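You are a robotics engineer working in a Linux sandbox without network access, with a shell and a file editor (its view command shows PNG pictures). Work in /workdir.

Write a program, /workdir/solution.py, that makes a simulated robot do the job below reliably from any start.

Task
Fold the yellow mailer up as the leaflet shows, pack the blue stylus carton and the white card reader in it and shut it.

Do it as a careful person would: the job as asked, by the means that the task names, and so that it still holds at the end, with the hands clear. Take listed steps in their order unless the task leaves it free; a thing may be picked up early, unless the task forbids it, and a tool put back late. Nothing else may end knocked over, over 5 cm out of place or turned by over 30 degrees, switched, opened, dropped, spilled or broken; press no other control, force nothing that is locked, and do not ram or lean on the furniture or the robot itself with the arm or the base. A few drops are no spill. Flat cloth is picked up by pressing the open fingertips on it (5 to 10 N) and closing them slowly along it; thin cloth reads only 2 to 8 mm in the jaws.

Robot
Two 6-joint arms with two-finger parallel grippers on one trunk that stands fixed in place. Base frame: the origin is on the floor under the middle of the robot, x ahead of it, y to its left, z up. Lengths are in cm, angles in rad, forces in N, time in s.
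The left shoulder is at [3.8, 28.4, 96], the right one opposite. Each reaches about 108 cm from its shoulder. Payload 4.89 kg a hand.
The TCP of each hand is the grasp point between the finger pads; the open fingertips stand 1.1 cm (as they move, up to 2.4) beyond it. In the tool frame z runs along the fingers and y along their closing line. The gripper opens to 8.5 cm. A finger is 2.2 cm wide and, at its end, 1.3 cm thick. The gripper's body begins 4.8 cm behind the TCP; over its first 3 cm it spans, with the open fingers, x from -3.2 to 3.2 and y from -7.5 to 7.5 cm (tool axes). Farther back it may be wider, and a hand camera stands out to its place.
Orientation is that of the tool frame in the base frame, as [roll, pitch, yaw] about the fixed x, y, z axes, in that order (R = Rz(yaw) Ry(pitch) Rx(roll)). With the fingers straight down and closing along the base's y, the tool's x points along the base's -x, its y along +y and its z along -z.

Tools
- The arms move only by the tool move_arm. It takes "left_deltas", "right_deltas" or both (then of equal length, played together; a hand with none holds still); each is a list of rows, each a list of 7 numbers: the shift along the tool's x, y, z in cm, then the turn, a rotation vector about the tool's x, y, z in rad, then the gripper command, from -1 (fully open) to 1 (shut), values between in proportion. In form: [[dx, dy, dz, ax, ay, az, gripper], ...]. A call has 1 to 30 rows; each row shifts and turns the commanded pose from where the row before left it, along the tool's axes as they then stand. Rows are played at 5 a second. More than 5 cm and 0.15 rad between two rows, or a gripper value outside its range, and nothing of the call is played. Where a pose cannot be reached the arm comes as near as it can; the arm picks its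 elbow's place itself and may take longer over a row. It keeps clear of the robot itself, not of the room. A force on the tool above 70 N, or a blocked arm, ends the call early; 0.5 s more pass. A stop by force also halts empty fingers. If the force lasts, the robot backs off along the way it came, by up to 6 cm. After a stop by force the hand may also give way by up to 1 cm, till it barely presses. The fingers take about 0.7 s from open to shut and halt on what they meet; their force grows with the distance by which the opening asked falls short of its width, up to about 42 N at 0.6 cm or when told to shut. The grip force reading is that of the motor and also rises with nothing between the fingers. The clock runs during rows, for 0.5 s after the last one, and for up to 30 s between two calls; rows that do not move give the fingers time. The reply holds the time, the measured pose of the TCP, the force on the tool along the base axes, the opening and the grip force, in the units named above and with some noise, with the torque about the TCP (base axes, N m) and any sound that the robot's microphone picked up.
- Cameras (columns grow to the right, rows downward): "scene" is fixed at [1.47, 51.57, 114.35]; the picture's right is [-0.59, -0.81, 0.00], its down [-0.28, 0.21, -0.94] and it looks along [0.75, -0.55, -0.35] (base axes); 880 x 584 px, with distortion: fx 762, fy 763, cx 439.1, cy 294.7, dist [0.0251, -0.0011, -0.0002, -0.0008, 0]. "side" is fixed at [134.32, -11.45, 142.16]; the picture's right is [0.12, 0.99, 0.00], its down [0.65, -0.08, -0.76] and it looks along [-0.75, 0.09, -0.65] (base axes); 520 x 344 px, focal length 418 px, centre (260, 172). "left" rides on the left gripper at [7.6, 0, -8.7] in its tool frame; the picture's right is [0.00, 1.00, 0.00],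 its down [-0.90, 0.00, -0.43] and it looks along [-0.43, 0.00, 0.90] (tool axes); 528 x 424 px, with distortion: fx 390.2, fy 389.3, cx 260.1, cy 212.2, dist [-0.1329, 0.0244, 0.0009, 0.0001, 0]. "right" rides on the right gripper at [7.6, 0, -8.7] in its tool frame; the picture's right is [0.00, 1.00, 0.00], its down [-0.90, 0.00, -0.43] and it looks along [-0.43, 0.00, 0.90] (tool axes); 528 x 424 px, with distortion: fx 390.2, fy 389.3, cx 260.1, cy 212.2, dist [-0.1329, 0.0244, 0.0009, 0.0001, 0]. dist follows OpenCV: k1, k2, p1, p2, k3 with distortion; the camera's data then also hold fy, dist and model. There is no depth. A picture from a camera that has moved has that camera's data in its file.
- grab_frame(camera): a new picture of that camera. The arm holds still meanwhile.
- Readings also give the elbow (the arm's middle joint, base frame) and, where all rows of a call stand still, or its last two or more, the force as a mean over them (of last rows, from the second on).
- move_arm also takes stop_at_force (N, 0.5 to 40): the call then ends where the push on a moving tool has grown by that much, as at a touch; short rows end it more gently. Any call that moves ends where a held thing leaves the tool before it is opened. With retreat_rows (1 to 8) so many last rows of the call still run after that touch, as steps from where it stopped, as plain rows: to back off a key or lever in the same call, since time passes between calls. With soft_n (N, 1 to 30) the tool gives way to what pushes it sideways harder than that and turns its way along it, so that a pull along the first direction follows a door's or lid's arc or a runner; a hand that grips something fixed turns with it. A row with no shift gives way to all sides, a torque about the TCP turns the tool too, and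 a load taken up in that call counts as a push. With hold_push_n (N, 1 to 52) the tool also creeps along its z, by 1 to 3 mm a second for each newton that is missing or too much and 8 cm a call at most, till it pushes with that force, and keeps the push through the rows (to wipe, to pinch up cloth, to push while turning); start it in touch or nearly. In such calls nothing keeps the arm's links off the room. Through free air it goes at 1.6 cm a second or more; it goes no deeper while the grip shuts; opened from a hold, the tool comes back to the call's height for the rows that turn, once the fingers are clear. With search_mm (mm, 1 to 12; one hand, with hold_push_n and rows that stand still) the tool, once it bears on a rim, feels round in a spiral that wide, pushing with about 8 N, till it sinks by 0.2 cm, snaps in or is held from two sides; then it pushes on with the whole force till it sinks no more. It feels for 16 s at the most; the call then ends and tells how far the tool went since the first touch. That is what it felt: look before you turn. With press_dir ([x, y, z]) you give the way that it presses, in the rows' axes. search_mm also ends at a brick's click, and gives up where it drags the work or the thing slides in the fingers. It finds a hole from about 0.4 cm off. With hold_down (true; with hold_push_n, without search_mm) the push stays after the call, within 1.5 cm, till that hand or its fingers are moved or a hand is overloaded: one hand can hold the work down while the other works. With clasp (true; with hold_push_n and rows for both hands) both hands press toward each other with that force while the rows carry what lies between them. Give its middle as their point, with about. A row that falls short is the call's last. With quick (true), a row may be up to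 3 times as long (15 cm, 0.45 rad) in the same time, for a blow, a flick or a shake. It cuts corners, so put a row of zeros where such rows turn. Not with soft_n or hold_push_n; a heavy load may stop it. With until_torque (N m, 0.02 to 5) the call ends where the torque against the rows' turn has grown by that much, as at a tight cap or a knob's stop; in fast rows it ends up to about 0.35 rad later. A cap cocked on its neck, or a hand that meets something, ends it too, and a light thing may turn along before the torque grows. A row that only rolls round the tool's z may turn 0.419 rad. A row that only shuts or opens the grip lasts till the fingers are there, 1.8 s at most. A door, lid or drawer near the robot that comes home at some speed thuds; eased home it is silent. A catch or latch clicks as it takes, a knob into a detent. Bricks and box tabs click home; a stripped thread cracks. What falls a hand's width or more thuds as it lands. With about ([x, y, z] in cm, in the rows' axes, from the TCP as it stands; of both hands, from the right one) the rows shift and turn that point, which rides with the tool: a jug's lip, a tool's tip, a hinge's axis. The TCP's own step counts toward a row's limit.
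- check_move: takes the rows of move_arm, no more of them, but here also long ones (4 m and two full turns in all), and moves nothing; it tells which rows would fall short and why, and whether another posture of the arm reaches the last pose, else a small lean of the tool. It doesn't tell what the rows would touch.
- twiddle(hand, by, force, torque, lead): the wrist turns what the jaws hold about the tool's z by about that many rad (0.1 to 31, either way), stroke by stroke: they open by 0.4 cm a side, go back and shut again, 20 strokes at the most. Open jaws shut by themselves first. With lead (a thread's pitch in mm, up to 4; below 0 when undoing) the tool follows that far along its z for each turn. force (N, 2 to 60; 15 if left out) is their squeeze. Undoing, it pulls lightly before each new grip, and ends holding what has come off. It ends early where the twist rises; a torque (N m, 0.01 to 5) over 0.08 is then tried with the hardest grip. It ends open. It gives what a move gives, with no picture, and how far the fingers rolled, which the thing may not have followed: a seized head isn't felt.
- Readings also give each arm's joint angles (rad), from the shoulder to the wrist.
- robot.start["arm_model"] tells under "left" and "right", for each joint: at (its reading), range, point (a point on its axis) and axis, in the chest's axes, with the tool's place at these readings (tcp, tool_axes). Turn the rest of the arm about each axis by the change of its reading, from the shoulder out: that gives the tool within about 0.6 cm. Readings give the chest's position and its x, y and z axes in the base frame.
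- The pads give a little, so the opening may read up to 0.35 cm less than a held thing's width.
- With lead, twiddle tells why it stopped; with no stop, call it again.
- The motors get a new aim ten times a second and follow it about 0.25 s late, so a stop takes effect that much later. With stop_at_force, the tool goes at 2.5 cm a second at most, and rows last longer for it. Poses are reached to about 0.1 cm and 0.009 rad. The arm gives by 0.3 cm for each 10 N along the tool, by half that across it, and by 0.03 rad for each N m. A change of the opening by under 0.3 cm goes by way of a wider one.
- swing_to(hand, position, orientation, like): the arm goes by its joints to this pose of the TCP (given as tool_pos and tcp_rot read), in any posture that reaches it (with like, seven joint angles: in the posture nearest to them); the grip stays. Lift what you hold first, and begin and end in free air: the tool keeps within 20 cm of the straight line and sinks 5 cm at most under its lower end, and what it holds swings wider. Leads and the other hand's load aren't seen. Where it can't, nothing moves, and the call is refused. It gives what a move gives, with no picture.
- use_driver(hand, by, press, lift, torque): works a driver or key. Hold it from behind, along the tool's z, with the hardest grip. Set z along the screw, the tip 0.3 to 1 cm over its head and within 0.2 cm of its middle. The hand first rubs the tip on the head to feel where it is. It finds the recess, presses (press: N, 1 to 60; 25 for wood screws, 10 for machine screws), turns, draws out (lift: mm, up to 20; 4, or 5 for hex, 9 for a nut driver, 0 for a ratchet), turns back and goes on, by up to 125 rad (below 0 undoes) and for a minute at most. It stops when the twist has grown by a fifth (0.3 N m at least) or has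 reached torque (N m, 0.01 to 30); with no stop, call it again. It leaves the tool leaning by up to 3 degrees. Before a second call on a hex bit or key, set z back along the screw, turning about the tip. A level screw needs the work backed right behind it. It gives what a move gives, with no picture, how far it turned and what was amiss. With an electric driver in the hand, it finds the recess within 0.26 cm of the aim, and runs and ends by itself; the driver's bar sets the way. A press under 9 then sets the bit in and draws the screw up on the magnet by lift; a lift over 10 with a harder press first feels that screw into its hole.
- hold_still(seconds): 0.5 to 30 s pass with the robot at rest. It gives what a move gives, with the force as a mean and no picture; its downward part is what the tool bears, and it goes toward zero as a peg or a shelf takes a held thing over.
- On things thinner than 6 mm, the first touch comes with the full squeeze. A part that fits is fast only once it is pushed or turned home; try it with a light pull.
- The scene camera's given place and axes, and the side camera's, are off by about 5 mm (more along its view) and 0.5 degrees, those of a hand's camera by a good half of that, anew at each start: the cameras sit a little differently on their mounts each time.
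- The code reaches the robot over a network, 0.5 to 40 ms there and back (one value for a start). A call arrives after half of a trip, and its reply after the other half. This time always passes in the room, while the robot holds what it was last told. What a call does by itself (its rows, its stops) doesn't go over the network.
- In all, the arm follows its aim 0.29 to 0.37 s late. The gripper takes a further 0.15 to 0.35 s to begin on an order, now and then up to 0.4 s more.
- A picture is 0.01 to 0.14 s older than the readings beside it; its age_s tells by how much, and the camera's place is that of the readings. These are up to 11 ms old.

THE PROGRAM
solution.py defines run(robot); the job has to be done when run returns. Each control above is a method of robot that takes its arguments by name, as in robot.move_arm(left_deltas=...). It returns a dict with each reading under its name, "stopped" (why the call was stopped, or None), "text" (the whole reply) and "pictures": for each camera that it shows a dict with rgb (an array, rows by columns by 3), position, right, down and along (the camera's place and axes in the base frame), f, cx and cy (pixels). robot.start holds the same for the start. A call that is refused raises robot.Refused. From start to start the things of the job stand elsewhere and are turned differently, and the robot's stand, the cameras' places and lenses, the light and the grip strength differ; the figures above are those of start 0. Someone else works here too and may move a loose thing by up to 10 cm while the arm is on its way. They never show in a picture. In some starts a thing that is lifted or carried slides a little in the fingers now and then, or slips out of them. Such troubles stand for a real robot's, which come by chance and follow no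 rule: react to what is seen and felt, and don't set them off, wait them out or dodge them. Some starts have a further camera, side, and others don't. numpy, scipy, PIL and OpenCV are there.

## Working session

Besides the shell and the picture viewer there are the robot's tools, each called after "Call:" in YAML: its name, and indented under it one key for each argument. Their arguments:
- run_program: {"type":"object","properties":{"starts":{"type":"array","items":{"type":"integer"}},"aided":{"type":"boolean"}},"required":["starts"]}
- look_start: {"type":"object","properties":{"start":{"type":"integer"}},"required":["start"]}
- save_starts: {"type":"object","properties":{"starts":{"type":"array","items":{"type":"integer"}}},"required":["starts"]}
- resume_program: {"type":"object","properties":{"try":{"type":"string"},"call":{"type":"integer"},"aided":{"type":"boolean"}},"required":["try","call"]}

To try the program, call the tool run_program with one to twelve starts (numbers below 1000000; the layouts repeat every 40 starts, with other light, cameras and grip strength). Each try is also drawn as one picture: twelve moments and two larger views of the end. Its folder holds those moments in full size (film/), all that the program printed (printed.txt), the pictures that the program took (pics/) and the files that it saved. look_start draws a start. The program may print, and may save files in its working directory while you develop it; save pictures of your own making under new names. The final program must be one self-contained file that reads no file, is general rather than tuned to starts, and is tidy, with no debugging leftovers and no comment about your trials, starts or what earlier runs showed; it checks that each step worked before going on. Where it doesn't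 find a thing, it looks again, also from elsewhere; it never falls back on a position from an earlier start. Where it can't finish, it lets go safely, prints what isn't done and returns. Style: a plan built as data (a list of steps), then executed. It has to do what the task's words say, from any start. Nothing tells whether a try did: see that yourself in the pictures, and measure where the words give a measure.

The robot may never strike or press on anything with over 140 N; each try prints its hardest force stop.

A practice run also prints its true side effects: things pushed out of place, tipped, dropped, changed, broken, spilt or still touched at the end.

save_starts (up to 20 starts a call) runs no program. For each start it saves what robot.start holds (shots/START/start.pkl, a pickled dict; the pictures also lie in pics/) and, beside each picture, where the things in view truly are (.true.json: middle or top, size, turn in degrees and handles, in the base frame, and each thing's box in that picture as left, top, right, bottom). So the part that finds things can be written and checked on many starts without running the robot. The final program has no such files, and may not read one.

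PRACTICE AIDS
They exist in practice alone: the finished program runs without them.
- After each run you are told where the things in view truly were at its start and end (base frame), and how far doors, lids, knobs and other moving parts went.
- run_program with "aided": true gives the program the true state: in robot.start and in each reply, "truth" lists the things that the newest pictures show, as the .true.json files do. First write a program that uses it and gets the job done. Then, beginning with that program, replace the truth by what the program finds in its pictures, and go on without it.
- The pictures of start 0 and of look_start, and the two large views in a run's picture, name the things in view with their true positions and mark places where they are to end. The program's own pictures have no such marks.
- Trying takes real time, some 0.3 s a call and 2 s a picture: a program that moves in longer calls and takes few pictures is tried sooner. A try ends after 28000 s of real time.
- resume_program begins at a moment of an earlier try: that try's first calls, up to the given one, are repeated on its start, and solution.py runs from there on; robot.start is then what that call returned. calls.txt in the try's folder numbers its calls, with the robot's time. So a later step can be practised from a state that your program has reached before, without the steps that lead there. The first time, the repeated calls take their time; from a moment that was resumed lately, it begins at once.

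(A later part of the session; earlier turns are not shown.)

```bash
cd /workdir && cat src/d_job.py
```

```text
# ---------------------------------------------------------------- working at the mailer

REST = {side: viewing(vec(0, 2, 2), lean(10, -8, 55, side), 46.5) for side in NAME}
RIGHT_ARM_BASE = vec(6, -42)
EASY_REACH, FULL_REACH = 89, 108
USUAL_TABLE_HEIGHT = 75
LIFTED = 17  # a flap folded this far has room for a finger under it
WING_SET, TUCK_SET = 86, 52


class Station:
    """The robot at the table: what it knows of the mailer, and moves in the mailer's frame."""

    def __init__(self, robot):
        self.rig = Rig(robot)
        self.eyes = Eyes(self.rig)
        self.corner = None  # the table's corner nearest to the robot
        self.bench = None  # the blank as it should lie for the work
        self.mailer = None
        self.places = {}  # where the things were last seen
        self.stowed = {}  # the same in the mailer's frame, for those seen in its tray
        self.carried = set()  # the things that have been on their way to the tray
        self.holder = None  # the hand that last took hold of the mailer
        self.pinches = dict.fromkeys(NAME, 0)  # how often each wing has been squeezed

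    def fold(self, name):
        return self.mailer.folds[name]

    def aim(self, side):
        return self.mailer.to_own(self.rig.aim[side])

    def in_base(self, side, path):
        return {side: [self.mailer.to_base(pose) for pose in path]}

    def travel(self, side, *path, speed=FAST):
        self.rig.travel(self.in_base(side, path), speed)

    def stroke(self, side, path, speed=SLOW):
        stopped = self.rig.play(self.in_base(side, path), speed)
        if stopped:
            raise Failed(stopped)

    def ease(self, side, *path):
        """Moves where nothing should be, ready to stop at a touch."""
        if self.rig.feel(self.in_base(side, path), 10):
            raise Failed("something is in the way")

    def rest(self, *sides):
        paths = {}
        for side in sides:
            aim, goal = self.rig.aim[side], self.bench.to_base(REST[side])
            if norm(aim.p - goal.p) > 0.5:
                paths[side] = [shifted(aim, Z * max(0, self.bench.origin[2] + 14 - aim.p[2])), goal]
        if paths:
            self.rig.travel(paths)

    def overlook(self, points, back):
        """Pictures of these points of the table from high up, one for each hand named."""
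        R = turn(Z, -90) @ lean(0, back)
        self.rig.travel({side: [shifted(self.rig.aim[side], 4 * Z), viewing(point, R, 55)]
                         for side, point in points.items()})
        return [self.eyes.view(side) for side in points]

    def glance(self, side, expected=None):
        """Looks at the mailer with the hand that is free."""
        self.rest(side)
        seen = self.eyes.refit([self.eyes.view(side)], self.mailer, expected or {})
        if not seen:
            raise Failed("the mailer is not to be seen")
        self.mailer = seen

    def look(self, expected=None):
        """Looks with both hands at the mailer, and at the things that lie near it."""
        self.rest(LEFT, RIGHT)
        views = [self.eyes.view(side) for side in NAME]
        seen = self.eyes.refit(views, self.mailer, expected or {})
        if not seen:
            views = self.overlook({side: self.bench.origin + (6, -14 * side, 0) for side in NAME}, 14)
            seen = self.eyes.refit(views, self.mailer, expected or {})
        if not seen:
            raise Failed("the mailer is not to be seen")
        self.mailer = seen
        for item in self.crowding(seen.footprint(), 14):
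            self.places[item] = spotted(views, item, self.places[item].middle, 12) or self.places[item]

    def crowding(self, keep_off, room):
        """The things on the table that are nearer than room to these points."""
        tree = cKDTree(keep_off)
        return [item for item, place in self.places.items()
                if item not in self.stowed and tree.query(footprint(item, place))[0].min() < room]

    def land(self, side, pose, force):
        """Sets a hand down from just above pose and lets it go on pressing."""
        self.ease(side, shifted(pose, 0.8 * Z))
        self.stroke(side, [shifted(pose, -0.25 * Z)], 2 * CREEP)
        self.keep_down(side, force)

    def keep_down(self, side, force):
        self.rig.push_down(side, force, hold_down=True)
        self.rig.adopt(side)

    def confirm_hold(self, side):
        """Looks with the free hand whether the mailer still lay where the other one took it."""
        before, self.holder = self.mailer, side
        self.glance(-side)
        if norm(self.mailer.origin - before.origin) > 1 or abs(wrap(self.mailer.yaw - before.yaw)) > 5:
            raise Failed("the mailer has moved")

    def hold(self, side, point, R, width=OPEN):
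        """Holds the blank down with both fingertips of a hand."""
        pose = holding(point, R, width)
        self.travel(side, shifted(pose, 14 * Z), shifted(pose, (5 if self.fold("front") > 9 else 2) * Z))
        self.land(side, pose, 35)
        self.confirm_hold(side)

    def let_go(self, side):
        """Takes the weight off a hand that presses down."""
        self.stroke(side, [shifted(self.aim(side), 4.5 * Z)] * 3, BRISK)
        self.rig.adopt(side)


def holding(point, R, width):
    """The pose with the lower fingertip corner on the flat card."""
    rise = abs(R[2, 0]) * PAD_WIDTH / 2 + abs(R[2, 1]) * (width / 2 + PAD_THICK)
    return tips_at(vec(*point, CARD + rise), R, width)


def above_table(pose, gap=0.15):
    """The pose drawn back so far that the shut fingertips clear the table by gap."""
    lowest = (pose.p + pose.R[:, 2] * tip_reach(0))[2] - tip_extent(pose.R, Z)
    return shifted(pose, pose.R[:, 2] * max(0, gap - lowest) / pose.R[2, 2])


class Job(Station):
    """The steps of the job. Each starts from what was last seen, so that it can be repeated."""

    # ------------------------------------------------------------ laying out

    def survey(self):
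        """Looks over the table from high up for the blank, the table's corner and the things."""
        for ahead in (62, 70, 55):
            views = self.overlook({side: vec(ahead, 4 - 17 * side, USUAL_TABLE_HEIGHT) for side in NAME}, 14)
            self.mailer = self.eyes.find_blank(views, Mailer((ahead, 0, USUAL_TABLE_HEIGHT), 0))
            self.corner = self.mailer and table_corner(views, self.mailer.origin)
            if self.corner is not None:
                break
        else:
            raise Failed("the blank is not to be seen")
        x, y = self.corner + (19.5, 0.5)
        self.bench = Mailer((min(x, 62), y, self.mailer.origin[2]), -90)
        self.search(ITEMS)

    def search(self, items):
        """Looks over the table, from one place after another, until it has seen these things."""
        missing = list(items)
        for offset in ((50, -19), (36, -12), (60, -10), (58, -32), (25, 4)):
            point = vec(*(self.corner + offset), self.bench.origin[2])
            views = self.overlook({RIGHT: point}, -5)
            for item in list(missing):
                if place := spotted(views, item, point + item.size[2] * Z, 28):
                    self.places[item] = place
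                    missing.remove(item)
            if not missing:
                return
        raise Failed(f"the {missing[0].name} is not to be seen")

    def lies_square(self, slack=1.0):
        """Whether the mailer is at the bench, with the table under the places where it is held down."""
        holds = [self.mailer.origin[:2] + self.mailer.R[:2, :2] @ (10.5 * side, -5.5) - self.corner
                 for side in NAME if not self.rolled(LEFT)]
        return (norm(self.mailer.origin - self.bench.origin) < 1.5 * slack
                and abs(wrap(self.mailer.yaw - self.bench.yaw)) < 4 * slack
                and all(ahead - abs(aside) > 2 - 0.4 * slack for ahead, aside in holds))

    def next_slide(self, mailer):
        """The blank's poses on the next leg to the bench: first across, then turning."""
        middle = vec(0, 6, 0)
        start, end = (m.origin + m.R @ middle for m in (mailer, self.bench))
        swing = np.clip(wrap(self.bench.yaw - mailer.yaw), -65, 65) * (norm(end - start) < 5)
        return [Mailer(start + share * (end - start) - turn(Z, mailer.yaw + share * swing) @ middle,
                       mailer.yaw + share * swing, mailer.folds) for share in np.linspace(0, 1.2, 13)]

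    def sliding_tips(self, heading):
        """Where the fingertips bear on the mailer to slide it, while it is turned by heading."""
        if max(self.mailer.folds.values()) > LIFTED:
            return {side: tips_on(self.mailer.spot(("top", side), 0.35, -1.5)[0] if self.rolled(side)
                                  else vec(11.5 * side, -0.8, CARD), Z, lean(8, -12, 0, side))
                    for side in NAME}
        pairs = [((11.5, 0), (-11.5, 0)), ((11, 8), (-11, -2)), ((6.5, 14), (-7, -7)),
                 ((0, 16), (0, -7.5)), ((-6.5, 14), (7, -7)), ((-11, 8), (11, -2))]
        pair = max(pairs + [pair[::-1] for pair in pairs],
                   key=lambda pair: heading[1, :2] @ unit(np.subtract(*pair)))
        return {side: tips_at(vec(*point, CARD), heading.T @ turn(Z, -90) @ UPRIGHT)
                for side, point in zip((LEFT, RIGHT), pair)}

    def slide(self, poses):
        """Slides the mailer along these poses under one fingertip of each hand."""
        tips = self.sliding_tips(poses[len(poses) // 2].R)

        def paths(*stages):
            return {side: [mailer.to_base(shifted(tips[side], height * Z)) for mailer, height in stages]
                    for side in NAME}

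        self.rig.travel(paths((poses[0], 12), (poses[0], 2.5)))
        if not self.rig.feel(paths((poses[0], -2)), 5):
            raise Failed("the mailer is not where it was seen")
        level = np.mean([poses[0].to_own(self.rig.pose(side)).p[2] - tips[side].p[2] for side in NAME])
        self.rig.play(paths(*((mailer, level - 0.5) for mailer in poses[:1] + poses + poses[-1:])), 1.2)
        self.rig.travel(paths((poses[-1], 3)), BRISK)
        self.mailer = poses[-3]

    def lay_square(self):
        for _ in range(8):
            if self.lies_square():
                return
            self.make_room(np.vstack([m.footprint() for m in self.next_slide(self.mailer)[::2]]), 1.5)
            self.slide(self.next_slide(self.mailer))
            self.look()

    def clear_bench(self):
        self.make_room(self.mailer.footprint(), 6)

    def bench_is_clear(self):
        return not self.crowding(self.mailer.footprint(), 3.5)

    def get_ready(self):
        """Puts right what someone may have moved since the mailer was laid out."""
        if not self.lies_square(3.5):
            self.lay_square()
        if not self.rolled(RIGHT):
            self.make_room(self.mailer.footprint(), 3)

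    def calibrate(self):
        """Feels the table's height and learns from the flat blank how the cameras sit."""
        views, levels = [], []
        self.rest(LEFT, RIGHT)
        for side in NAME:
            views.append(self.eyes.view(side))
            for twist, distance in ((100, 32), (10, 25), (-80, 32)):
                self.travel(side, viewing(vec(8 * side, 6, 0), lean(0, 5, twist, side), distance))
                views.append(self.eyes.view(side))
            tips = tips_at((2 * side, 2, 0), UPRIGHT)
            self.travel(side, shifted(tips, 10 * Z), shifted(tips, 2.5 * Z))
            if not self.rig.feel(self.in_base(side, [shifted(tips, -2 * Z)]), 4, 0.3):
                raise Failed("the table is not where it was seen")
            levels.append(self.rig.pose(side).p[2] - tip_reach(0) - CARD)
            self.rest(side)
        if np.ptp(levels) > 0.35:
            raise Failed("the hands felt different heights")
        self.bench.origin[2] = self.mailer.origin[2] = np.mean(levels)
        self.places = {item: place._replace(middle=vec(*place.middle[:2], np.mean(levels) + item.size[2]))
                       for item, place in self.places.items()}
        self.mailer = self.eyes.calibrate(views, self.mailer)

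    # ------------------------------------------------------------ front and back wall

    def at_edge(self, name, angle, along, R, press, depth=0.0):
        """The pose with the side of the fingertips against a flap's free edge."""
        edge, out = self.mailer.refolded({name: angle}).edge(name, along)
        outward = R[:, 0] * np.sign(R[:, 0] @ vec(*PANELS[name].out, 0))
        return tips_at(edge - press * out + depth * R[:, 2] + outward * PAD_WIDTH / 2, R)

    def on_face(self, folds, name, radius, along, R):
        return tips_on(*self.mailer.refolded(folds).spot(name, radius, along), R)

    def pry(self, side, name, along, R, top):
        """Lifts a flat flap by the friction of a fingertip that presses against its edge."""
        if self.fold(name) >= LIFTED:
            return
        start = 0 if self.fold(name) < 9 else self.fold(name) - 5

        def at(angle, press):
            return self.at_edge(name, angle, along, R, press)

        self.travel(side, shifted(at(start, -1), 9 * Z), shifted(at(start, -1), 2.5 * Z))
        self.travel(side, at(start, -1), speed=SLOW)
        self.stroke(side, [at(start, 0.7)] * 3, 0.3)
        arc = [*(start + vec(1.5, 3, 5, 7.5)), *span(start + 10, top, 4), top]
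        self.stroke(side, [at(a, ramp(a - start, (0, 10), (0.7, 0.95))) for a in arc]
                    + [at(top, -0.8), at(top, -3)])
        self.glance(side, {name: 28})
        if self.fold(name) < LIFTED:
            raise Failed("the flap did not come up")

    def overfold(self, side, at, start, end, times):
        """Bends a wall far past upright, so that it springs back to about upright."""
        for _ in range(times):
            self.stroke(side, [at(a) for a in span(start, 130, 6)], 1.2)
            self.stroke(side, [at(a) for a in (*span(130, end, 5), end, end)])
            self.stroke(side, [at(a) for a in span(end, 76, 8)], BRISK)
            start = 76

    def raise_front(self):
        def hooking(angle):
            return above_table(self.at_edge("front", angle, 3.2, lean(0, -30),
                                            ramp(angle, (45, 60), (0.25, 0)), 1.4))

        def pushing(angle):
            R = lean(ramp(angle, (90, 150), (0, 8)), ramp(angle, (140, 170), (-30, -18)))
            return self.on_face({"front": angle}, "front", 4.3, 3.2, R)

        self.hold(LEFT, (-1, 2.8), lean(0, 25))
        self.pry(RIGHT, "front", 3.2, lean(), 75)
        start = min(self.fold("front"), 55)
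        before = shifted(hooking(start), -1.8 * Y)
        self.travel(RIGHT, shifted(before, 8 * Z), shifted(before, 4 * Z))
        self.travel(RIGHT, before, speed=BRISK)
        self.stroke(RIGHT, [hooking(a) for a in span(start, 58, 4)])
        self.overfold(RIGHT, pushing, 62, 164, 2)
        self.rest(RIGHT)
        self.let_go(LEFT)

    def swing_back_up(self, back_hold):
        """Takes the tuck flap between the fingers and swings lid and back wall up by it."""
< truncated lines 317-599 >
....adopt(RIGHT)
        self.rig.taken_at = pose
        self.check_grip(item)

    def has_grip(self):
        return abs(self.rig.pose(RIGHT).width - self.rig.taken_at.width + 0.1) < 0.5

    def check_grip(self, item):
        if not self.has_grip():
            raise Failed(f"the {item.name} is not in the fingers")

    def pick_up(self, item, across, back, grip):
        """Takes a thing from the table, with the fingertips grip above the table."""
        place = self.find(item)
        for _ in range(3):
            if self.awkwardness(place.middle) > 0:
                self.draw_aside(item, self.mailer.footprint(), 6)
                place = self.find(item)
        if self.awkwardness(place.middle) > 2:
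            raise Failed(f"the {item.name} is out of reach")
        R = turn(Z, wrap(place.yaw + 90 * across, 180) - 90) @ lean(0, back)
        self.grasp(item, tips_at(place.middle + (grip - item.size[2]) * Z, R, item.size[0 if across else 1]))
        self.rig.travel({RIGHT: [shifted(self.rig.aim[RIGHT], 2 * Z)]}, BRISK)
        self.check_grip(item)

    def bring_over(self, item, v, R, height):
        """Carries a thing to above its place in the tray; gives the pose in which to let it go."""
        self.glance(LEFT)
        self.carried.add(item)
        goal = opened(tips_at((0, v, CARD + height), R, self.rig.taken_at.width), 0)
        self.places[item] = self.places[item]._replace(middle=self.mailer.to_base(shifted(goal, 20 * X)).p)
        self.travel(RIGHT, shifted(goal, vec(22, -3, 7)), shifted(goal, vec(0, -1.5, 7)), speed=3)
        self.check_grip(item)
        return goal

    def release(self, goal):
        """Lowers the held thing to goal, or until it touches, and opens the fingers a little."""
        self.rig.feel(self.in_base(RIGHT, [shifted(goal, 1.2 * Z), goal, goal]), 5)
        loose = opened(self.aim(RIGHT), self.rig.taken_at.width + 0.6)
        self.rig.taken_at = None
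        self.stroke(RIGHT, [loose] * 4)
        self.travel(RIGHT, shifted(loose, vec(0, -0.3, 7)), shifted(loose, vec(0, -3, 12)), speed=BRISK)

    def carton_into_tray(self):
        grip = 0.6
        self.pick_up(CARTON, False, 0, grip)
        goal = self.bring_over(CARTON, -0.8, lean(0, 0, 90), 1.6)
        offset = carton_offset(self.eyes.view(RIGHT), self.rig.pose(RIGHT), tip_reach(CARTON.size[1]) + grip)
        if offset is None or abs(offset) > 2.5:
            raise Failed("the carton sits badly in the fingers")
        goal = shifted(goal, -offset * X)
        self.travel(RIGHT, shifted(goal, vec(0, -0.3, 6.5)), speed=BRISK)
        self.release(goal)

    def centre_carton(self):
        """Draws the carton to the middle of the tray, clear of where wings and tuck flap go."""
        u, v, z = self.stowed[CARTON].middle
        rim = tips_on(vec(-7.9, -2.5, 6.05), Z, lean(30, -15, 0, LEFT))
        self.travel(LEFT, shifted(rim, vec(-4, -2, 9)), shifted(rim, 2 * Z))
        self.land(LEFT, rim, 25)
        touch = self.mailer.to_base(tips_on(vec(u + 0.5, max(v, -2.4), z), Z, lean(10, -3)))
        way = self.mailer.R @ vec(-u - 0.15 * np.sign(u), max(0, -1.5 - v), 0)
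        self.drag(CARTON, touch, [share * way for share in np.linspace(0, 1, 5)])
        self.rest(RIGHT)
        self.unsteady(LEFT)
        self.glance(RIGHT)

    def nudge_carton(self):
        """Pushes the carton toward the front wall, to leave room for the reader behind it."""
        def pushing(v, height):
            return tips_at((0, v + 1.05, height), lean(0, -17), 5)

        behind = min(3, self.stowed[CARTON].middle[1] + 2.6)
        self.travel(RIGHT, pushing(-1, 12), pushing(behind, 6), speed=BRISK)
        self.ease(RIGHT, pushing(behind, 1))
        self.stroke(RIGHT, [pushing(0.3, 1)] * 2, 0.4)
        self.travel(RIGHT, pushing(1, 1), pushing(-1, 12), speed=BRISK)

    def pack_carton(self):
        if not (CARTON in self.carried and self.inspect(CARTON)):
            self.carton_into_tray()
        if self.inspect(CARTON) and (abs(self.stowed[CARTON].middle[0]) > 0.55 or self.stowed[CARTON].middle[1] < -2.6):
            self.centre_carton()
            self.inspect(CARTON)
        if CARTON in self.stowed:
            self.nudge_carton()
            self.inspect(CARTON)

    def carton_is_packed(self):
        if CARTON not in self.stowed:
            return False
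        (u, v, _), yaw = self.stowed[CARTON]
        return abs(u) < 0.75 and -2.8 < v < -1 and abs(yaw) < 8

    def pack_reader(self):
        if READER in self.carried and self.inspect(READER):
            return
        self.pick_up(READER, True, -17, 0.7)
        goal = self.bring_over(READER, 2.5, lean(0, -17), 0.8)
        self.travel(RIGHT, shifted(goal, vec(0, -0.5, 6.5)), speed=BRISK)
        self.release(goal)
        self.inspect(READER)

    def reader_is_packed(self):
        return READER in self.stowed

    # ------------------------------------------------------------ the lid

    def astride_lid(self, side, u, height, behind, width, out):
        """Fingers astride the upright lid from the side, the rear one this far behind it."""
        point, normal = self.mailer.spot("lid", height, side * u)
        R = self.mailer.placing("lid")[0] @ turn(X, -90) @ lean(out, 0, 90, side)
        return tips_at(point + normal * (behind - width / 2), R, width)

    def fold_tuck(self, side):
        def pushing(angle):
            return self.on_face({"tuck": angle}, "tuck", 3.4, 1.5 * side,
                                lean(10, ramp(angle, (80, 130), (0, -12)), 90, side))

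        start, end = min(self.fold("tuck") - 22, 30), 122
        self.travel(side, shifted(pushing(start), vec(14 * side, 0, 6)), shifted(pushing(start), 4 * Z),
                    pushing(start))
        self.stroke(side, [pushing(a) for a in (*span(start, end, 8), end)])
        self.stroke(side, [pushing(a) for a in span(end, 40, 15)] + [shifted(pushing(40), 3 * Z)], BRISK)
        self.travel(side, shifted(pushing(40), vec(14 * side, 0, 4)))

    def fold_wing(self, side):
        """Turns a wing in with a fingertip, then squeezes it toward the lid to set the crease."""
        name = ("wing", side)

        def pushing(angle):
            return self.on_face({name: angle}, name, 3.4, 5.0, lean(45, 0, 90, side))

        def astride(u, behind, width):
            return self.astride_lid(side, u, 3.7, behind, width, 48)

        start = self.fold(name) - 20
        self.travel(side, shifted(pushing(start), vec(9 * side, 0, 9)), shifted(pushing(start), 4 * side * X),
                    pushing(start))
        self.stroke(side, [pushing(a) for a in span(start, 130, 8)])
        self.stroke(side, [shifted(pushing(130), 6 * side * X), astride(12.5, 0.9, 4)], BRISK)
        self.stroke(side, [astride(5.2, 0.9, 4)])
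        gap = max(0.5, 0.95 - 0.15 * self.pinches[side])
        self.pinches[side] += 1
        self.stroke(side, [astride(5.2, 0, gap)] * 5 + [astride(5.2, 0, 6.2)] * 3, 0.35)
        self.travel(side, astride(5.2, 0.8, 7), astride(15, 0.8, 7), speed=BRISK)
        self.travel(side, shifted(astride(17, 0.8, 7), 6 * Z))

    def fold_tuck_and_wing(self, side):
        def astride(u, width):
            return self.astride_lid(-side, u, 1.9, (width - CARD) / 2, width, 70)

        self.travel(-side, shifted(astride(20, 4), 8 * Z), astride(15, 4))
        self.travel(-side, astride(6.5, 4), speed=BRISK)
        self.stroke(-side, [astride(6.5, 0)] * 5)
        self.confirm_hold(-side)
        if self.fold("tuck") < TUCK_SET:
            self.fold_tuck(side)
        if self.fold(("wing", side)) < WING_SET:
            self.fold_wing(side)
        self.rest(side)
        self.stroke(-side, [astride(6.5, 4)] * 4)
        self.travel(-side, astride(16, 4), shifted(astride(18, 4), 4 * Z), speed=BRISK)

    def steady(self, side):
        """Holds the tray down by the outer rim of a side wall, clear of the lid."""
        pose = tips_at((9.4 * side, -0.3, 5.95), lean(17, 0, 90, side), 6.5)
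        self.travel(side, shifted(pose, vec(6 * side, 0, 8)), shifted(pose, 2 * Z))
        self.land(side, pose, 30)
        self.confirm_hold(side)

    def unsteady(self, side):
        self.let_go(side)
        self.travel(side, shifted(self.aim(side), vec(6 * side, 0, 5)))

    def fold_last_wing(self, side):
        self.steady(-side)
        self.fold_wing(side)
        self.rest(side)
        self.unsteady(-side)

    def shut(self, side):
        """One finger brings the lid down while the other guides the tuck flap in."""
        def closing(tilt):
            wall = ramp(tilt, (0, 20), (self.fold("back"), 90))
            mailer = self.mailer.refolded({"back": wall, "lid": tilt + 90 - wall,
                                           "tuck": ramp(tilt, (48, 56), (52, 112))})
            lid, tuck = mailer.spot("lid", 7.4, 1.5 * side)[0], mailer.spot("tuck", 2.9, 1.5 * side)[0]
            back = np.degrees(np.arctan2(tuck[2] - lid[2], lid[1] - tuck[1]))
            back = np.clip(back + ramp(tilt, (47, 51), (4, 0)), -30, 18)
            width = min(8.3, norm(lid - tuck) + ramp(tilt, (44, 48, 66, 74), (3.3, 0, 0, 2.5)))
            return tips_at(lid + vec(0, -cos(back), sin(back)) * width / 2, lean(0, back, 90, side), width)

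        self.steady(-side)
        start = min(self.fold("lid") + self.fold("back") - 100, 30)
        path = [closing(tilt) for tilt in span(start, 44, 5)]
        self.travel(side, shifted(path[0], vec(12 * side, 0, 7)), shifted(path[0], 6 * Z), path[0])
        if self.rig.feel(self.in_base(side, path), 10, 0.5):
            raise Failed("the lid has caught on something")
        self.stroke(side, [closing(tilt) for tilt in (*span(44, 48, 0.6), 48, *span(48, 56, 0.5), *span(56, 90, 3))], 0.5)
        self.rig.push_down(side, 15, rows=20)
        self.let_go(side)
        self.rest(side)
        self.unsteady(-side)

    def press_lid(self, side):
        """Presses a lid home whose flaps are already in."""
        pose = tips_on(self.mailer.spot("lid", 8.3)[0], Z, lean(0, -10))
        self.travel(side, shifted(pose, 6 * Z), shifted(pose, 1.5 * Z))
        self.rig.feel(self.in_base(side, [shifted(pose, -4 * Z)]), 12)
        self.rig.push_down(side, 20, rows=30)
        self.let_go(side)

    # ------------------------------------------------------------ after a mishap

    def put_back(self):
        """Sets what the right hand still carries down where it was taken."""
        self.rig.adopt(RIGHT)
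        if self.has_grip():
            down, up = opened(self.rig.taken_at, 0), self.rig.aim[RIGHT]
            self.rig.play({RIGHT: [up, shifted(down, (up.p[2] - down.p[2]) * Z), shifted(down, 2 * Z)]}, 3)
            self.rig.feel({RIGHT: [down, down]}, 5)
        self.rig.taken_at = None

    def withdraw(self):
        """Lets go and draws both hands back along their fingers, the one that holds down last."""
        if self.rig.taken_at:
            self.put_back()
        for side in sorted(NAME, key=lambda side: side == self.holder):
            self.rig.adopt(side)
            pose = opened(self.rig.aim[side], min(OPEN, self.rig.pose(side).width + 1.5))
            if pose.p[2] < USUAL_TABLE_HEIGHT + 25:
                self.rig.play({side: [pose] * 4 + [drawn_back(pose, 9)]}, BRISK)


def side_wall(side):
    return ("outer", side), ("top", side), ("inner", side)


def ears(side, angle):
    return {("front ear", side): angle, ("back ear", side): angle}


def both(name, angle):
    return {(name, side): angle for side in NAME}


def rolled_wall(side):
    return dict(zip(side_wall(side), (90, 85, 95))) | ears(side, 90)


# ---------------------------------------------------------------- the plan

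# "usual" holds the angles at which a step leaves the creases that it bends. It is done when
# those under "least" are seen folded that far and its check, if it has one, holds.
Step = namedtuple("Step", "title action usual least check", defaults=({}, {}, None))
SAGGED = {"front": 76, "back": 72}
SHUT = {"front": 85, "back": 90, "lid": 90, "tuck": 88}
TRIES = 4

PLAN = [
    Step("find the blank and the things", Job.survey, check=lambda job: len(job.places) == len(ITEMS)),
    Step("lay the blank square", Job.lay_square, check=Job.lies_square),
    Step("take its measure", Job.calibrate, check=lambda job: job.eyes.calibrated),
    Step("clear room around it", Job.clear_bench, check=Job.bench_is_clear),
    Step("raise the front wall", Job.raise_front, {"front": 86} | both("front ear", -30), {"front": 80}),
    Step("raise the back wall", Job.raise_back,
         {"front": 84, "back": 84, "lid": 0, "tuck": 15} | both("back ear", -10), {"back": 79}),
    Step("turn the right ears in", lambda job: job.turn_ears(RIGHT), SAGGED | ears(RIGHT, 81), ears(RIGHT, 70)),
    Step("turn the left ears in", lambda job: job.turn_ears(LEFT), SAGGED | ears(LEFT, 81), ears(LEFT, 70)),
    Step("roll the left wall over its ears", lambda job: job.roll_first_side(LEFT),
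         rolled_wall(LEFT), check=lambda job: job.rolled(LEFT)),
    Step("roll the right wall over its ears", lambda job: job.roll_second_side(RIGHT),
         rolled_wall(RIGHT), check=lambda job: job.rolled(RIGHT)),
    Step("pack the stylus carton", Job.pack_carton, check=Job.carton_is_packed),
    Step("pack the card reader", Job.pack_reader, check=Job.reader_is_packed),
    Step("fold the tuck flap and the left wing", lambda job: job.fold_tuck_and_wing(LEFT),
         {"back": 85, "lid": 0, "tuck": 62, ("wing", LEFT): 92}, {"tuck": TUCK_SET, ("wing", LEFT): WING_SET}),
    Step("fold the right wing", lambda job: job.fold_last_wing(RIGHT),
         {"back": 85, "lid": 0, ("wing", RIGHT): 92}, {("wing", RIGHT): WING_SET}),
    Step("tuck the lid in", lambda job: job.shut(RIGHT), SHUT, {"lid": 65, "tuck": 80}),
    Step("press it home", lambda job: job.press_lid(RIGHT), SHUT, {"lid": 85}),
]


def is_done(job, step):
    return (all(job.fold(name) >= angle for name, angle in step.least.items())
            and (step.check is None or step.check(job)))


def carry_out(job, step):
    """Does a step, looks at the outcome, and tries again until it is right."""
    for _ in range(TRIES):
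        if is_done(job, step):
            return
        try:
            if job.eyes.calibrated:
                job.get_ready()
            step.action(job)
        except Failed as mishap:
            print(f"{step.title}: {mishap}")
            job.withdraw()
        if job.bench:
            job.look(step.usual)
    if not is_done(job, step):
        raise Failed(f"still not right after {TRIES} tries")


def run(robot):
    job, todo = Job(robot), list(PLAN)
    try:
        while todo:
            carry_out(job, todo[0])
            todo.pop(0)
        print("The mailer is folded, packed and shut.")
    except (Failed, robot.Refused) as mishap:
        job.withdraw()
        print(f"Stopped: {mishap}. Not done: {'; '.join(step.title for step in todo)}.")
```

```bash
cd /workdir && sed -n 312,602p src/d_job.py
```

```text
        self.rest(RIGHT)
        self.let_go(LEFT)

    def swing_back_up(self, back_hold):
        """Takes the tuck flap between the fingers and swings lid and back wall up by it."""
        R, gap, depth = lean(0, 0, 90, LEFT), 5.5, 2.3

        def hooking(angle):
            edge, out = self.mailer.refolded({"tuck": angle}).edge("tuck", 2)
            return tips_at(edge - out * ramp(angle, (60, 85), (0.25, 0)) - depth * Z - Y * gap / 2, R, gap)

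        def pinching(angle):
            mailer = self.mailer.refolded({"back": angle, "lid": 0, "tuck": max(0, 86 - angle)})
            point, normal = mailer.spot("tuck", PANELS["tuck"].length - depth + 0.2, 2)
            return tips_at(point - normal * CARD / 2, mailer.placing("tuck")[0] @ turn(X, -90) @ R)

        self.hold(RIGHT, (0.5, 0.5), lean(30, 0, 90), 4)
        self.pry(LEFT, "tuck", 0, lean(), 75)
        start = self.fold("tuck")
        before = shifted(hooking(start), 1.1 * Y)
        self.travel(LEFT, shifted(before, 12 * Z), shifted(before, 5 * Z))
        self.travel(LEFT, before, speed=BRISK)
        self.stroke(LEFT, [hooking(a) for a in span(start, 86, 4)])
        self.stroke(LEFT, [between(hooking(86), pinching(0), min(1, s)) for s in span(0.3, 1.7, 0.25)])
        self.let_go(RIGHT)
        self.travel(RIGHT, shifted(back_hold, 3 * Z), shifted(back_hold, 1.5 * Z))
        self.land(RIGHT, back_hold, 35)
        self.stroke(LEFT, [pinching(a) for a in (*span(0, 130, 4), 130, *span(130, 72, 6))], 1.7)
        self.stroke(LEFT, [opened(pinching(72), 5)] * 5)
        self.travel(LEFT, shifted(self.aim(LEFT), 6 * Z), shifted(self.aim(LEFT), vec(-18, -6, 8)))
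        self.glance(LEFT, {"front": self.fold("front"), "back": 58, "tuck": 15})
        if self.fold("back") < 45:
            raise Failed("the back wall did not come up")

    def raise_back(self):
        def pushing(angle):
            R = lean(ramp(angle, (70, 110), (22, 10)),
                     ramp(angle, (55, 90, 110, 140, 165), (28, 20, 15, 0, -5)), 0, LEFT)
            return self.on_face({"back": angle}, "back", ramp(angle, (70, 110, 130), (15, 7, 4.5)), 0, R)

        back_hold = (14.2, 1), lean(40, 0, 90), 6
        if self.fold("back") < 45:
            self.swing_back_up(holding(*back_hold))
        else:
            self.hold(RIGHT, *back_hold)
        start = min(self.fold("back"), 80) - 10
        self.travel(LEFT, shifted(pushing(start), vec(-18, -3, 6)), shifted(pushing(start), -14 * X), pushing(start))
        self.overfold(LEFT, pushing, start, 162, 3)
        self.travel(LEFT, shifted(pushing(72), 0.5 * Y), shifted(pushing(72), vec(-18, 0.5, 3)))
        self.rest(LEFT)
        self.let_go(RIGHT)

    # ------------------------------------------------------------ ears and side walls

    def straddle(self, side):
        self.hold(side, (10.5 * side, -0.8), lean(0, -10))

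    def turn_ear(self, name):
        end, side = name

        def pushing(angle):
            if end == "back ear":
                R = lean(ramp(angle, (-10, 30, 70), (42, 31, 17)), ramp(angle, (-50, 0, 30, 70), (12, 3, -9, -21)),
                         ramp(angle, (10, 90), (80, 0)), side)
            else:
                R = lean(ramp(angle, (60, 140), (20, 0)),
                         ramp(angle, (-50, 0, 60, 140), (-15, -20, -15, -8)), 0, side)
            height = ramp(angle, (20, 85), (1.9, 2.8))
            along = height if end == "back ear" else -height
            return above_table(self.on_face({name: angle}, name, 3.4, along, R), 0.6)

        angles = span(self.fold(name) - 20, 160, 7)
        self.travel(side, drawn_back(pushing(angles[0]), 9), pushing(angles[0]))
        self.rig.feel(self.in_base(side, [pushing(a) for a in (*angles, 160)]), 12, 1.0)
        reached = min(angles, key=lambda a: norm(pushing(a).p - self.aim(side).p))
        self.stroke(side, [pushing(a) for a in span(reached, min(reached, 70), 10)], BRISK)
        self.travel(side, shifted(drawn_back(self.aim(side), 9), side * X))

    def turn_ears(self, side):
        self.straddle(-side)
        for name in (("front ear", side), ("back ear", side)):
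            if self.fold(name) < 70:
                self.turn_ear(name)
        self.rest(side)
        self.let_go(-side)

    def set_upright(self, side):
        """Pushes front and back wall back to upright; turning the ears makes them sag."""
        def front(angle):
            return self.on_face({"front": angle}, "front", 4.3, 3 * side, lean(10, -30, 0, side))

        def back(angle):
            R = lean(10, ramp(angle, (60, 100), (32, 10)), 0, side)
            return self.on_face({"back": angle}, "back", 14.5, 3 * side, R)

        self.travel(side, shifted(front(55), 10 * Z), front(55))
        self.stroke(side, [front(a) for a in (*span(55, 97, 6), 97, 70)])
        self.travel(side, shifted(front(70), vec(4 * side, 0, 9)), shifted(back(90), vec(20 * side, 0, 3)),
                    shifted(back(60), 16 * side * X), back(60))
        self.stroke(side, [back(a) for a in (*span(60, 100, 3), 100, 74)], BRISK)
        self.travel(side, shifted(back(74), vec(19 * side, 0, 3)))

    def roll(self, side):
        """Raises a side wall over the ears and bends its inner half down into the tray."""
        outer, top, inner = side_wall(side)

        def folds(rise, curl):
            first = ramp(curl, (30, 130, 180), (0, 20, 90))
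            return {outer: rise, top: first, inner: curl - first}

        def curl_at(rise):
            return ramp(rise, (50, 88), (58, 70))

        def lifting(rise):
            R = lean(ramp(rise, (0, 30), (35, 28)), 0, ramp(rise, (30, 68), (90, 0)), side)
            return above_table(self.on_face(folds(rise, curl_at(rise)), inner, ramp(rise, (25, 72), (1.7, 3.3)),
                                            ramp(rise, (30, 70), (-2.4, 0)), R))

        def bending(rise, curl, spare):
            point = self.mailer.refolded(folds(rise, curl)).spot(inner, 3.6)[0]
            R = lean(min(28, 0.6 * (180 - curl)), 0, 0, side) @ turn(Y, ramp(rise, (72, 86), (0, -9)))
            across = -side * R[:, 1]
            width = (8.97 + spare - side * point[0]) / abs(across[0]) * ramp(rise, (72, 80), (0, 1))
            return tips_at(point + across * width / 2, R, width)

        if self.fold(outer) < 35:
            self.pry(side, inner, -2.4, lean(0, 0, 90, side), 70)
            before = shifted(lifting(0), 5 * side * X)
            self.travel(side, shifted(before, 10 * Z), shifted(before, 4 * Z))
            self.travel(side, before, speed=BRISK)
            self.stroke(side, [lifting(a) for a in span(0, 72, 4)], 0.8)
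            curl, path = 74, [bending(a, curl_at(a), ramp(a, (80, 88), (2, 0.8))) for a in span(74, 88, 2)]
        else:  # the wall has been rolled and has sprung back
            curl, path = np.clip(self.fold(top) + self.fold(inner) - 20, 74, 95), []
            before = shifted(bending(88, curl, 0.8), 6 * side * X)
            self.travel(side, shifted(before, 10 * Z), before)
        path += [bending(ramp(c, (70, 100), (88, 90)), c, ramp(c, (85, 105), (0.8, 0)))
                 for c in (*span(curl, 180, 4), 180, 180)]
        self.stroke(side, path, 0.5)

    def lock(self, side):
        """With the fingers astride the rolled wall, presses its tab home with the palm."""
        def astride(height, width):
            return opened(tips_at((8.5 * side, 2.6, height), lean(0, -40, 0, side), 1.0), width)

        clicks = self.rig.clicks
        self.stroke(side, [opened(self.aim(side), 1.25)] * 2 + [astride(2.6, 1.25), astride(1.9, 1.25)]
                    + [astride(1.9, 0.85)] * 4, 1.0)
        for width, force in ((0.85, 20), (0.85, 30), (0.85, 42), (0, 30), (1.4, 40), (0.85, 42)):
            self.rig.push_down(side, force, width, rows=8)
            if self.rig.clicks > clicks and force > 40:
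                break
        self.rig.adopt(side)
        self.stroke(side, [opened(shifted(self.aim(side), height * Z), width) for height, width
                           in ((0.5, 1.5), (1.5, 1.5), (2, 1.5), (2, 3), (2, 3))])
        self.travel(side, shifted(self.aim(side), vec(0, -3, 6)), speed=BRISK)

    def rolled(self, side):
        outer, top, inner = map(self.fold, side_wall(side))
        return outer > 80 and top + inner > 145

    def roll_first_side(self, side):
        self.straddle(-side)
        self.set_upright(side)
        self.glance(side, {"front": 86, "back": 85})
        self.roll(side)
        self.lock(side)
        self.rest(side)
        self.let_go(-side)

    def roll_second_side(self, side):
        grip = tips_at((-8.5 * side, -2, 3), lean(0, -10, 0, -side))
        self.travel(-side, opened(drawn_back(grip, 11), 3), opened(drawn_back(grip, 4.5), 3))
        self.ease(-side, opened(grip, 3))
        self.stroke(-side, [grip] * 5)
        self.keep_down(-side, 20)
        self.confirm_hold(-side)
        self.roll(side)
        self.lock(side)
        self.rest(side)
        self.stroke(-side, [opened(self.aim(-side), 3)] * 4)
        self.travel(-side, drawn_back(self.aim(-side), 7), speed=BRISK)

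    # ------------------------------------------------------------ the things

    def reaching(self, point, lean_from):
        """An orientation for the right hand at point, leaning out as far as the reach needs."""
        out = point[:2] - RIGHT_ARM_BASE
        heading = np.degrees(np.arctan2(out[1], out[0]))
        return turn(Z, heading - 90) @ lean(0, -2.25 * np.clip(norm(out) - lean_from, 0, FULL_REACH - lean_from))

    def inspect(self, item):
        """Looks into the tray for a thing; tells whether it lies there."""
        self.rest(LEFT)
        self.travel(RIGHT, viewing(vec(0, -0.5, 2), lean(0, 12), 36))
        middle = self.mailer.origin + (CARD + item.size[2]) * Z
        place = spotted([self.eyes.view(RIGHT)], item, middle, 6)
        self.stowed.pop(item, None)
        if place:
            self.places[item] = place
            self.stowed[item] = Place(self.mailer.R.T @ (place.middle - self.mailer.origin),
                                      wrap(place.yaw - self.mailer.yaw, 180))
        return place is not None

    def find(self, item):
        """Looks at a thing from close by; where it is not, looks over the table for it."""
        for _ in range(4):
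            middle = vec(*self.places[item].middle[:2], self.bench.origin[2] + item.size[2])
            self.rig.travel({RIGHT: [viewing(middle, self.reaching(middle, 94), 36)]})
            place = spotted([self.eyes.view(RIGHT)], item, middle, 12)
            if not place:
                self.search([item])
                continue
            self.places[item] = place
            if norm(place.middle - middle) < 5:
                return place
        raise Failed(f"the {item.name} is not to be seen")

    def awkwardness(self, middle):
        """How far a thing here is beyond the right hand's easy reach or too near the upright lid."""
        wing = self.bench.origin + self.bench.R @ vec(12.5, 6, 0)
        return max(norm(middle[:2] - RIGHT_ARM_BASE) - EASY_REACH, 21 - norm(middle[:2] - wing[:2]))

    def way_aside(self, item, keep_off, room):
        """Shifts that take a thing, round what is in its way, to a free and handy place."""
        middle, shape = self.places[item].middle[:2], footprint(item, self.places[item])
        other = cKDTree(np.vstack([footprint(thing, self.places[thing]) for thing in ITEMS if thing != item]))
        mailer, keep_off = cKDTree(self.mailer.footprint()), cKDTree(keep_off)

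        def gaps(shift):
            """To the other thing, the mailer, the table's edge and the limit of reach."""
            moved = shape + shift
            return vec(other.query(moved)[0].min(), mailer.query(moved)[0].min(),
                       ((moved - self.corner) @ unit(vec(1, 1))).min(),
                       105 - norm(middle + shift - RIGHT_ARM_BASE))

        def drawback(shift):
            lacks = vec(4.5 - other.query(shape + shift)[0].min(),
                        room + 1.5 - keep_off.query(shape + shift)[0].min(),
                        middle[1] + shift[1] - self.corner[1] + 8,
                        self.awkwardness(middle + shift) + 1.5)
            return np.maximum(0, lacks) @ (10, 10, 10, 15)

        least = np.minimum(2, gaps((0, 0)) - 0.2)
        frontier, ways = [(0.0, [(0, 0)])], {}
        while frontier and frontier[0][0] < 50:
            length, way = heapq.heappop(frontier)
            if way[-1] not in ways and (gaps(way[-1]) >= least).all():
                ways[way[-1]] = length + drawback(way[-1]), way
                for step in itertools.product((-2, 0, 2), repeat=2):
                    heapq.heappush(frontier, (length + norm(step), way + [tuple(np.add(way[-1], step))]))
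        return [vec(*shift, 0) for shift in min(ways.values())[1]]

    def drag(self, item, touch, way):
        """Sets the fingertips on a thing and draws it along by the shifts in way."""
        self.rig.travel({RIGHT: [drawn_back(touch, 10), shifted(touch, 2.5 * Z)]})
        if not self.rig.feel({RIGHT: [shifted(touch, -1.0 * Z)]}, 3):
            raise Failed(f"the {item.name} has moved")
        pressed = touch._replace(p=vec(*touch.p[:2], self.rig.pose(RIGHT).p[2] - 0.4))
        self.rig.play({RIGHT: [shifted(pressed, shift) for shift in way[:1] + way + way[-1:]]}, 1.0)
        self.rig.travel({RIGHT: [shifted(touch, way[-1] + height * Z) for height in (2, 12)]})

    def draw_aside(self, item, keep_off, room):
        middle, yaw = self.places[item]
        spots = [middle + turn(Z, yaw) @ X * share * (item.size[0] / 2 - 1.5) for share in span(-1, 1, 0.25)]
        top = min(spots, key=lambda spot: norm(spot - middle) + 10 * max(102, norm(spot[:2] - RIGHT_ARM_BASE)))
        way = self.way_aside(item, keep_off, room)
        farthest = max((top + shift for shift in way), key=lambda point: norm(point[:2] - RIGHT_ARM_BASE))
        self.drag(item, tips_on(top, Z, self.reaching(farthest, 88)), way)
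        self.places[item] = self.places[item]._replace(middle=middle + way[-1])

    def make_room(self, keep_off, room):
        for item in self.crowding(keep_off, room):
            self.rest(LEFT)
            self.find(item)
            if item in self.crowding(keep_off, room):
                self.draw_aside(item, np.vstack([keep_off, self.bench.footprint()]), max(room, 5))
                self.find(item)
            self.look()

    def grasp(self, item, pose):
        """Comes down round a thing, shuts the fingers on it and checks that they have it."""
        wide = opened(pose, min(OPEN, pose.width + 3))
        self.rig.travel({RIGHT: [shifted(wide, 12 * Z), shifted(wide, 3.5 * Z)]})
        if self.rig.feel({RIGHT: [wide]}, 6):
            raise Failed(f"the {item.name} has moved")
        self.rig.play({RIGHT: [opened(pose, 0)] * 6}, SLOW)
        self.rig.adopt(RIGHT)
        self.rig.taken_at = pose
        self.check_grip(item)
```

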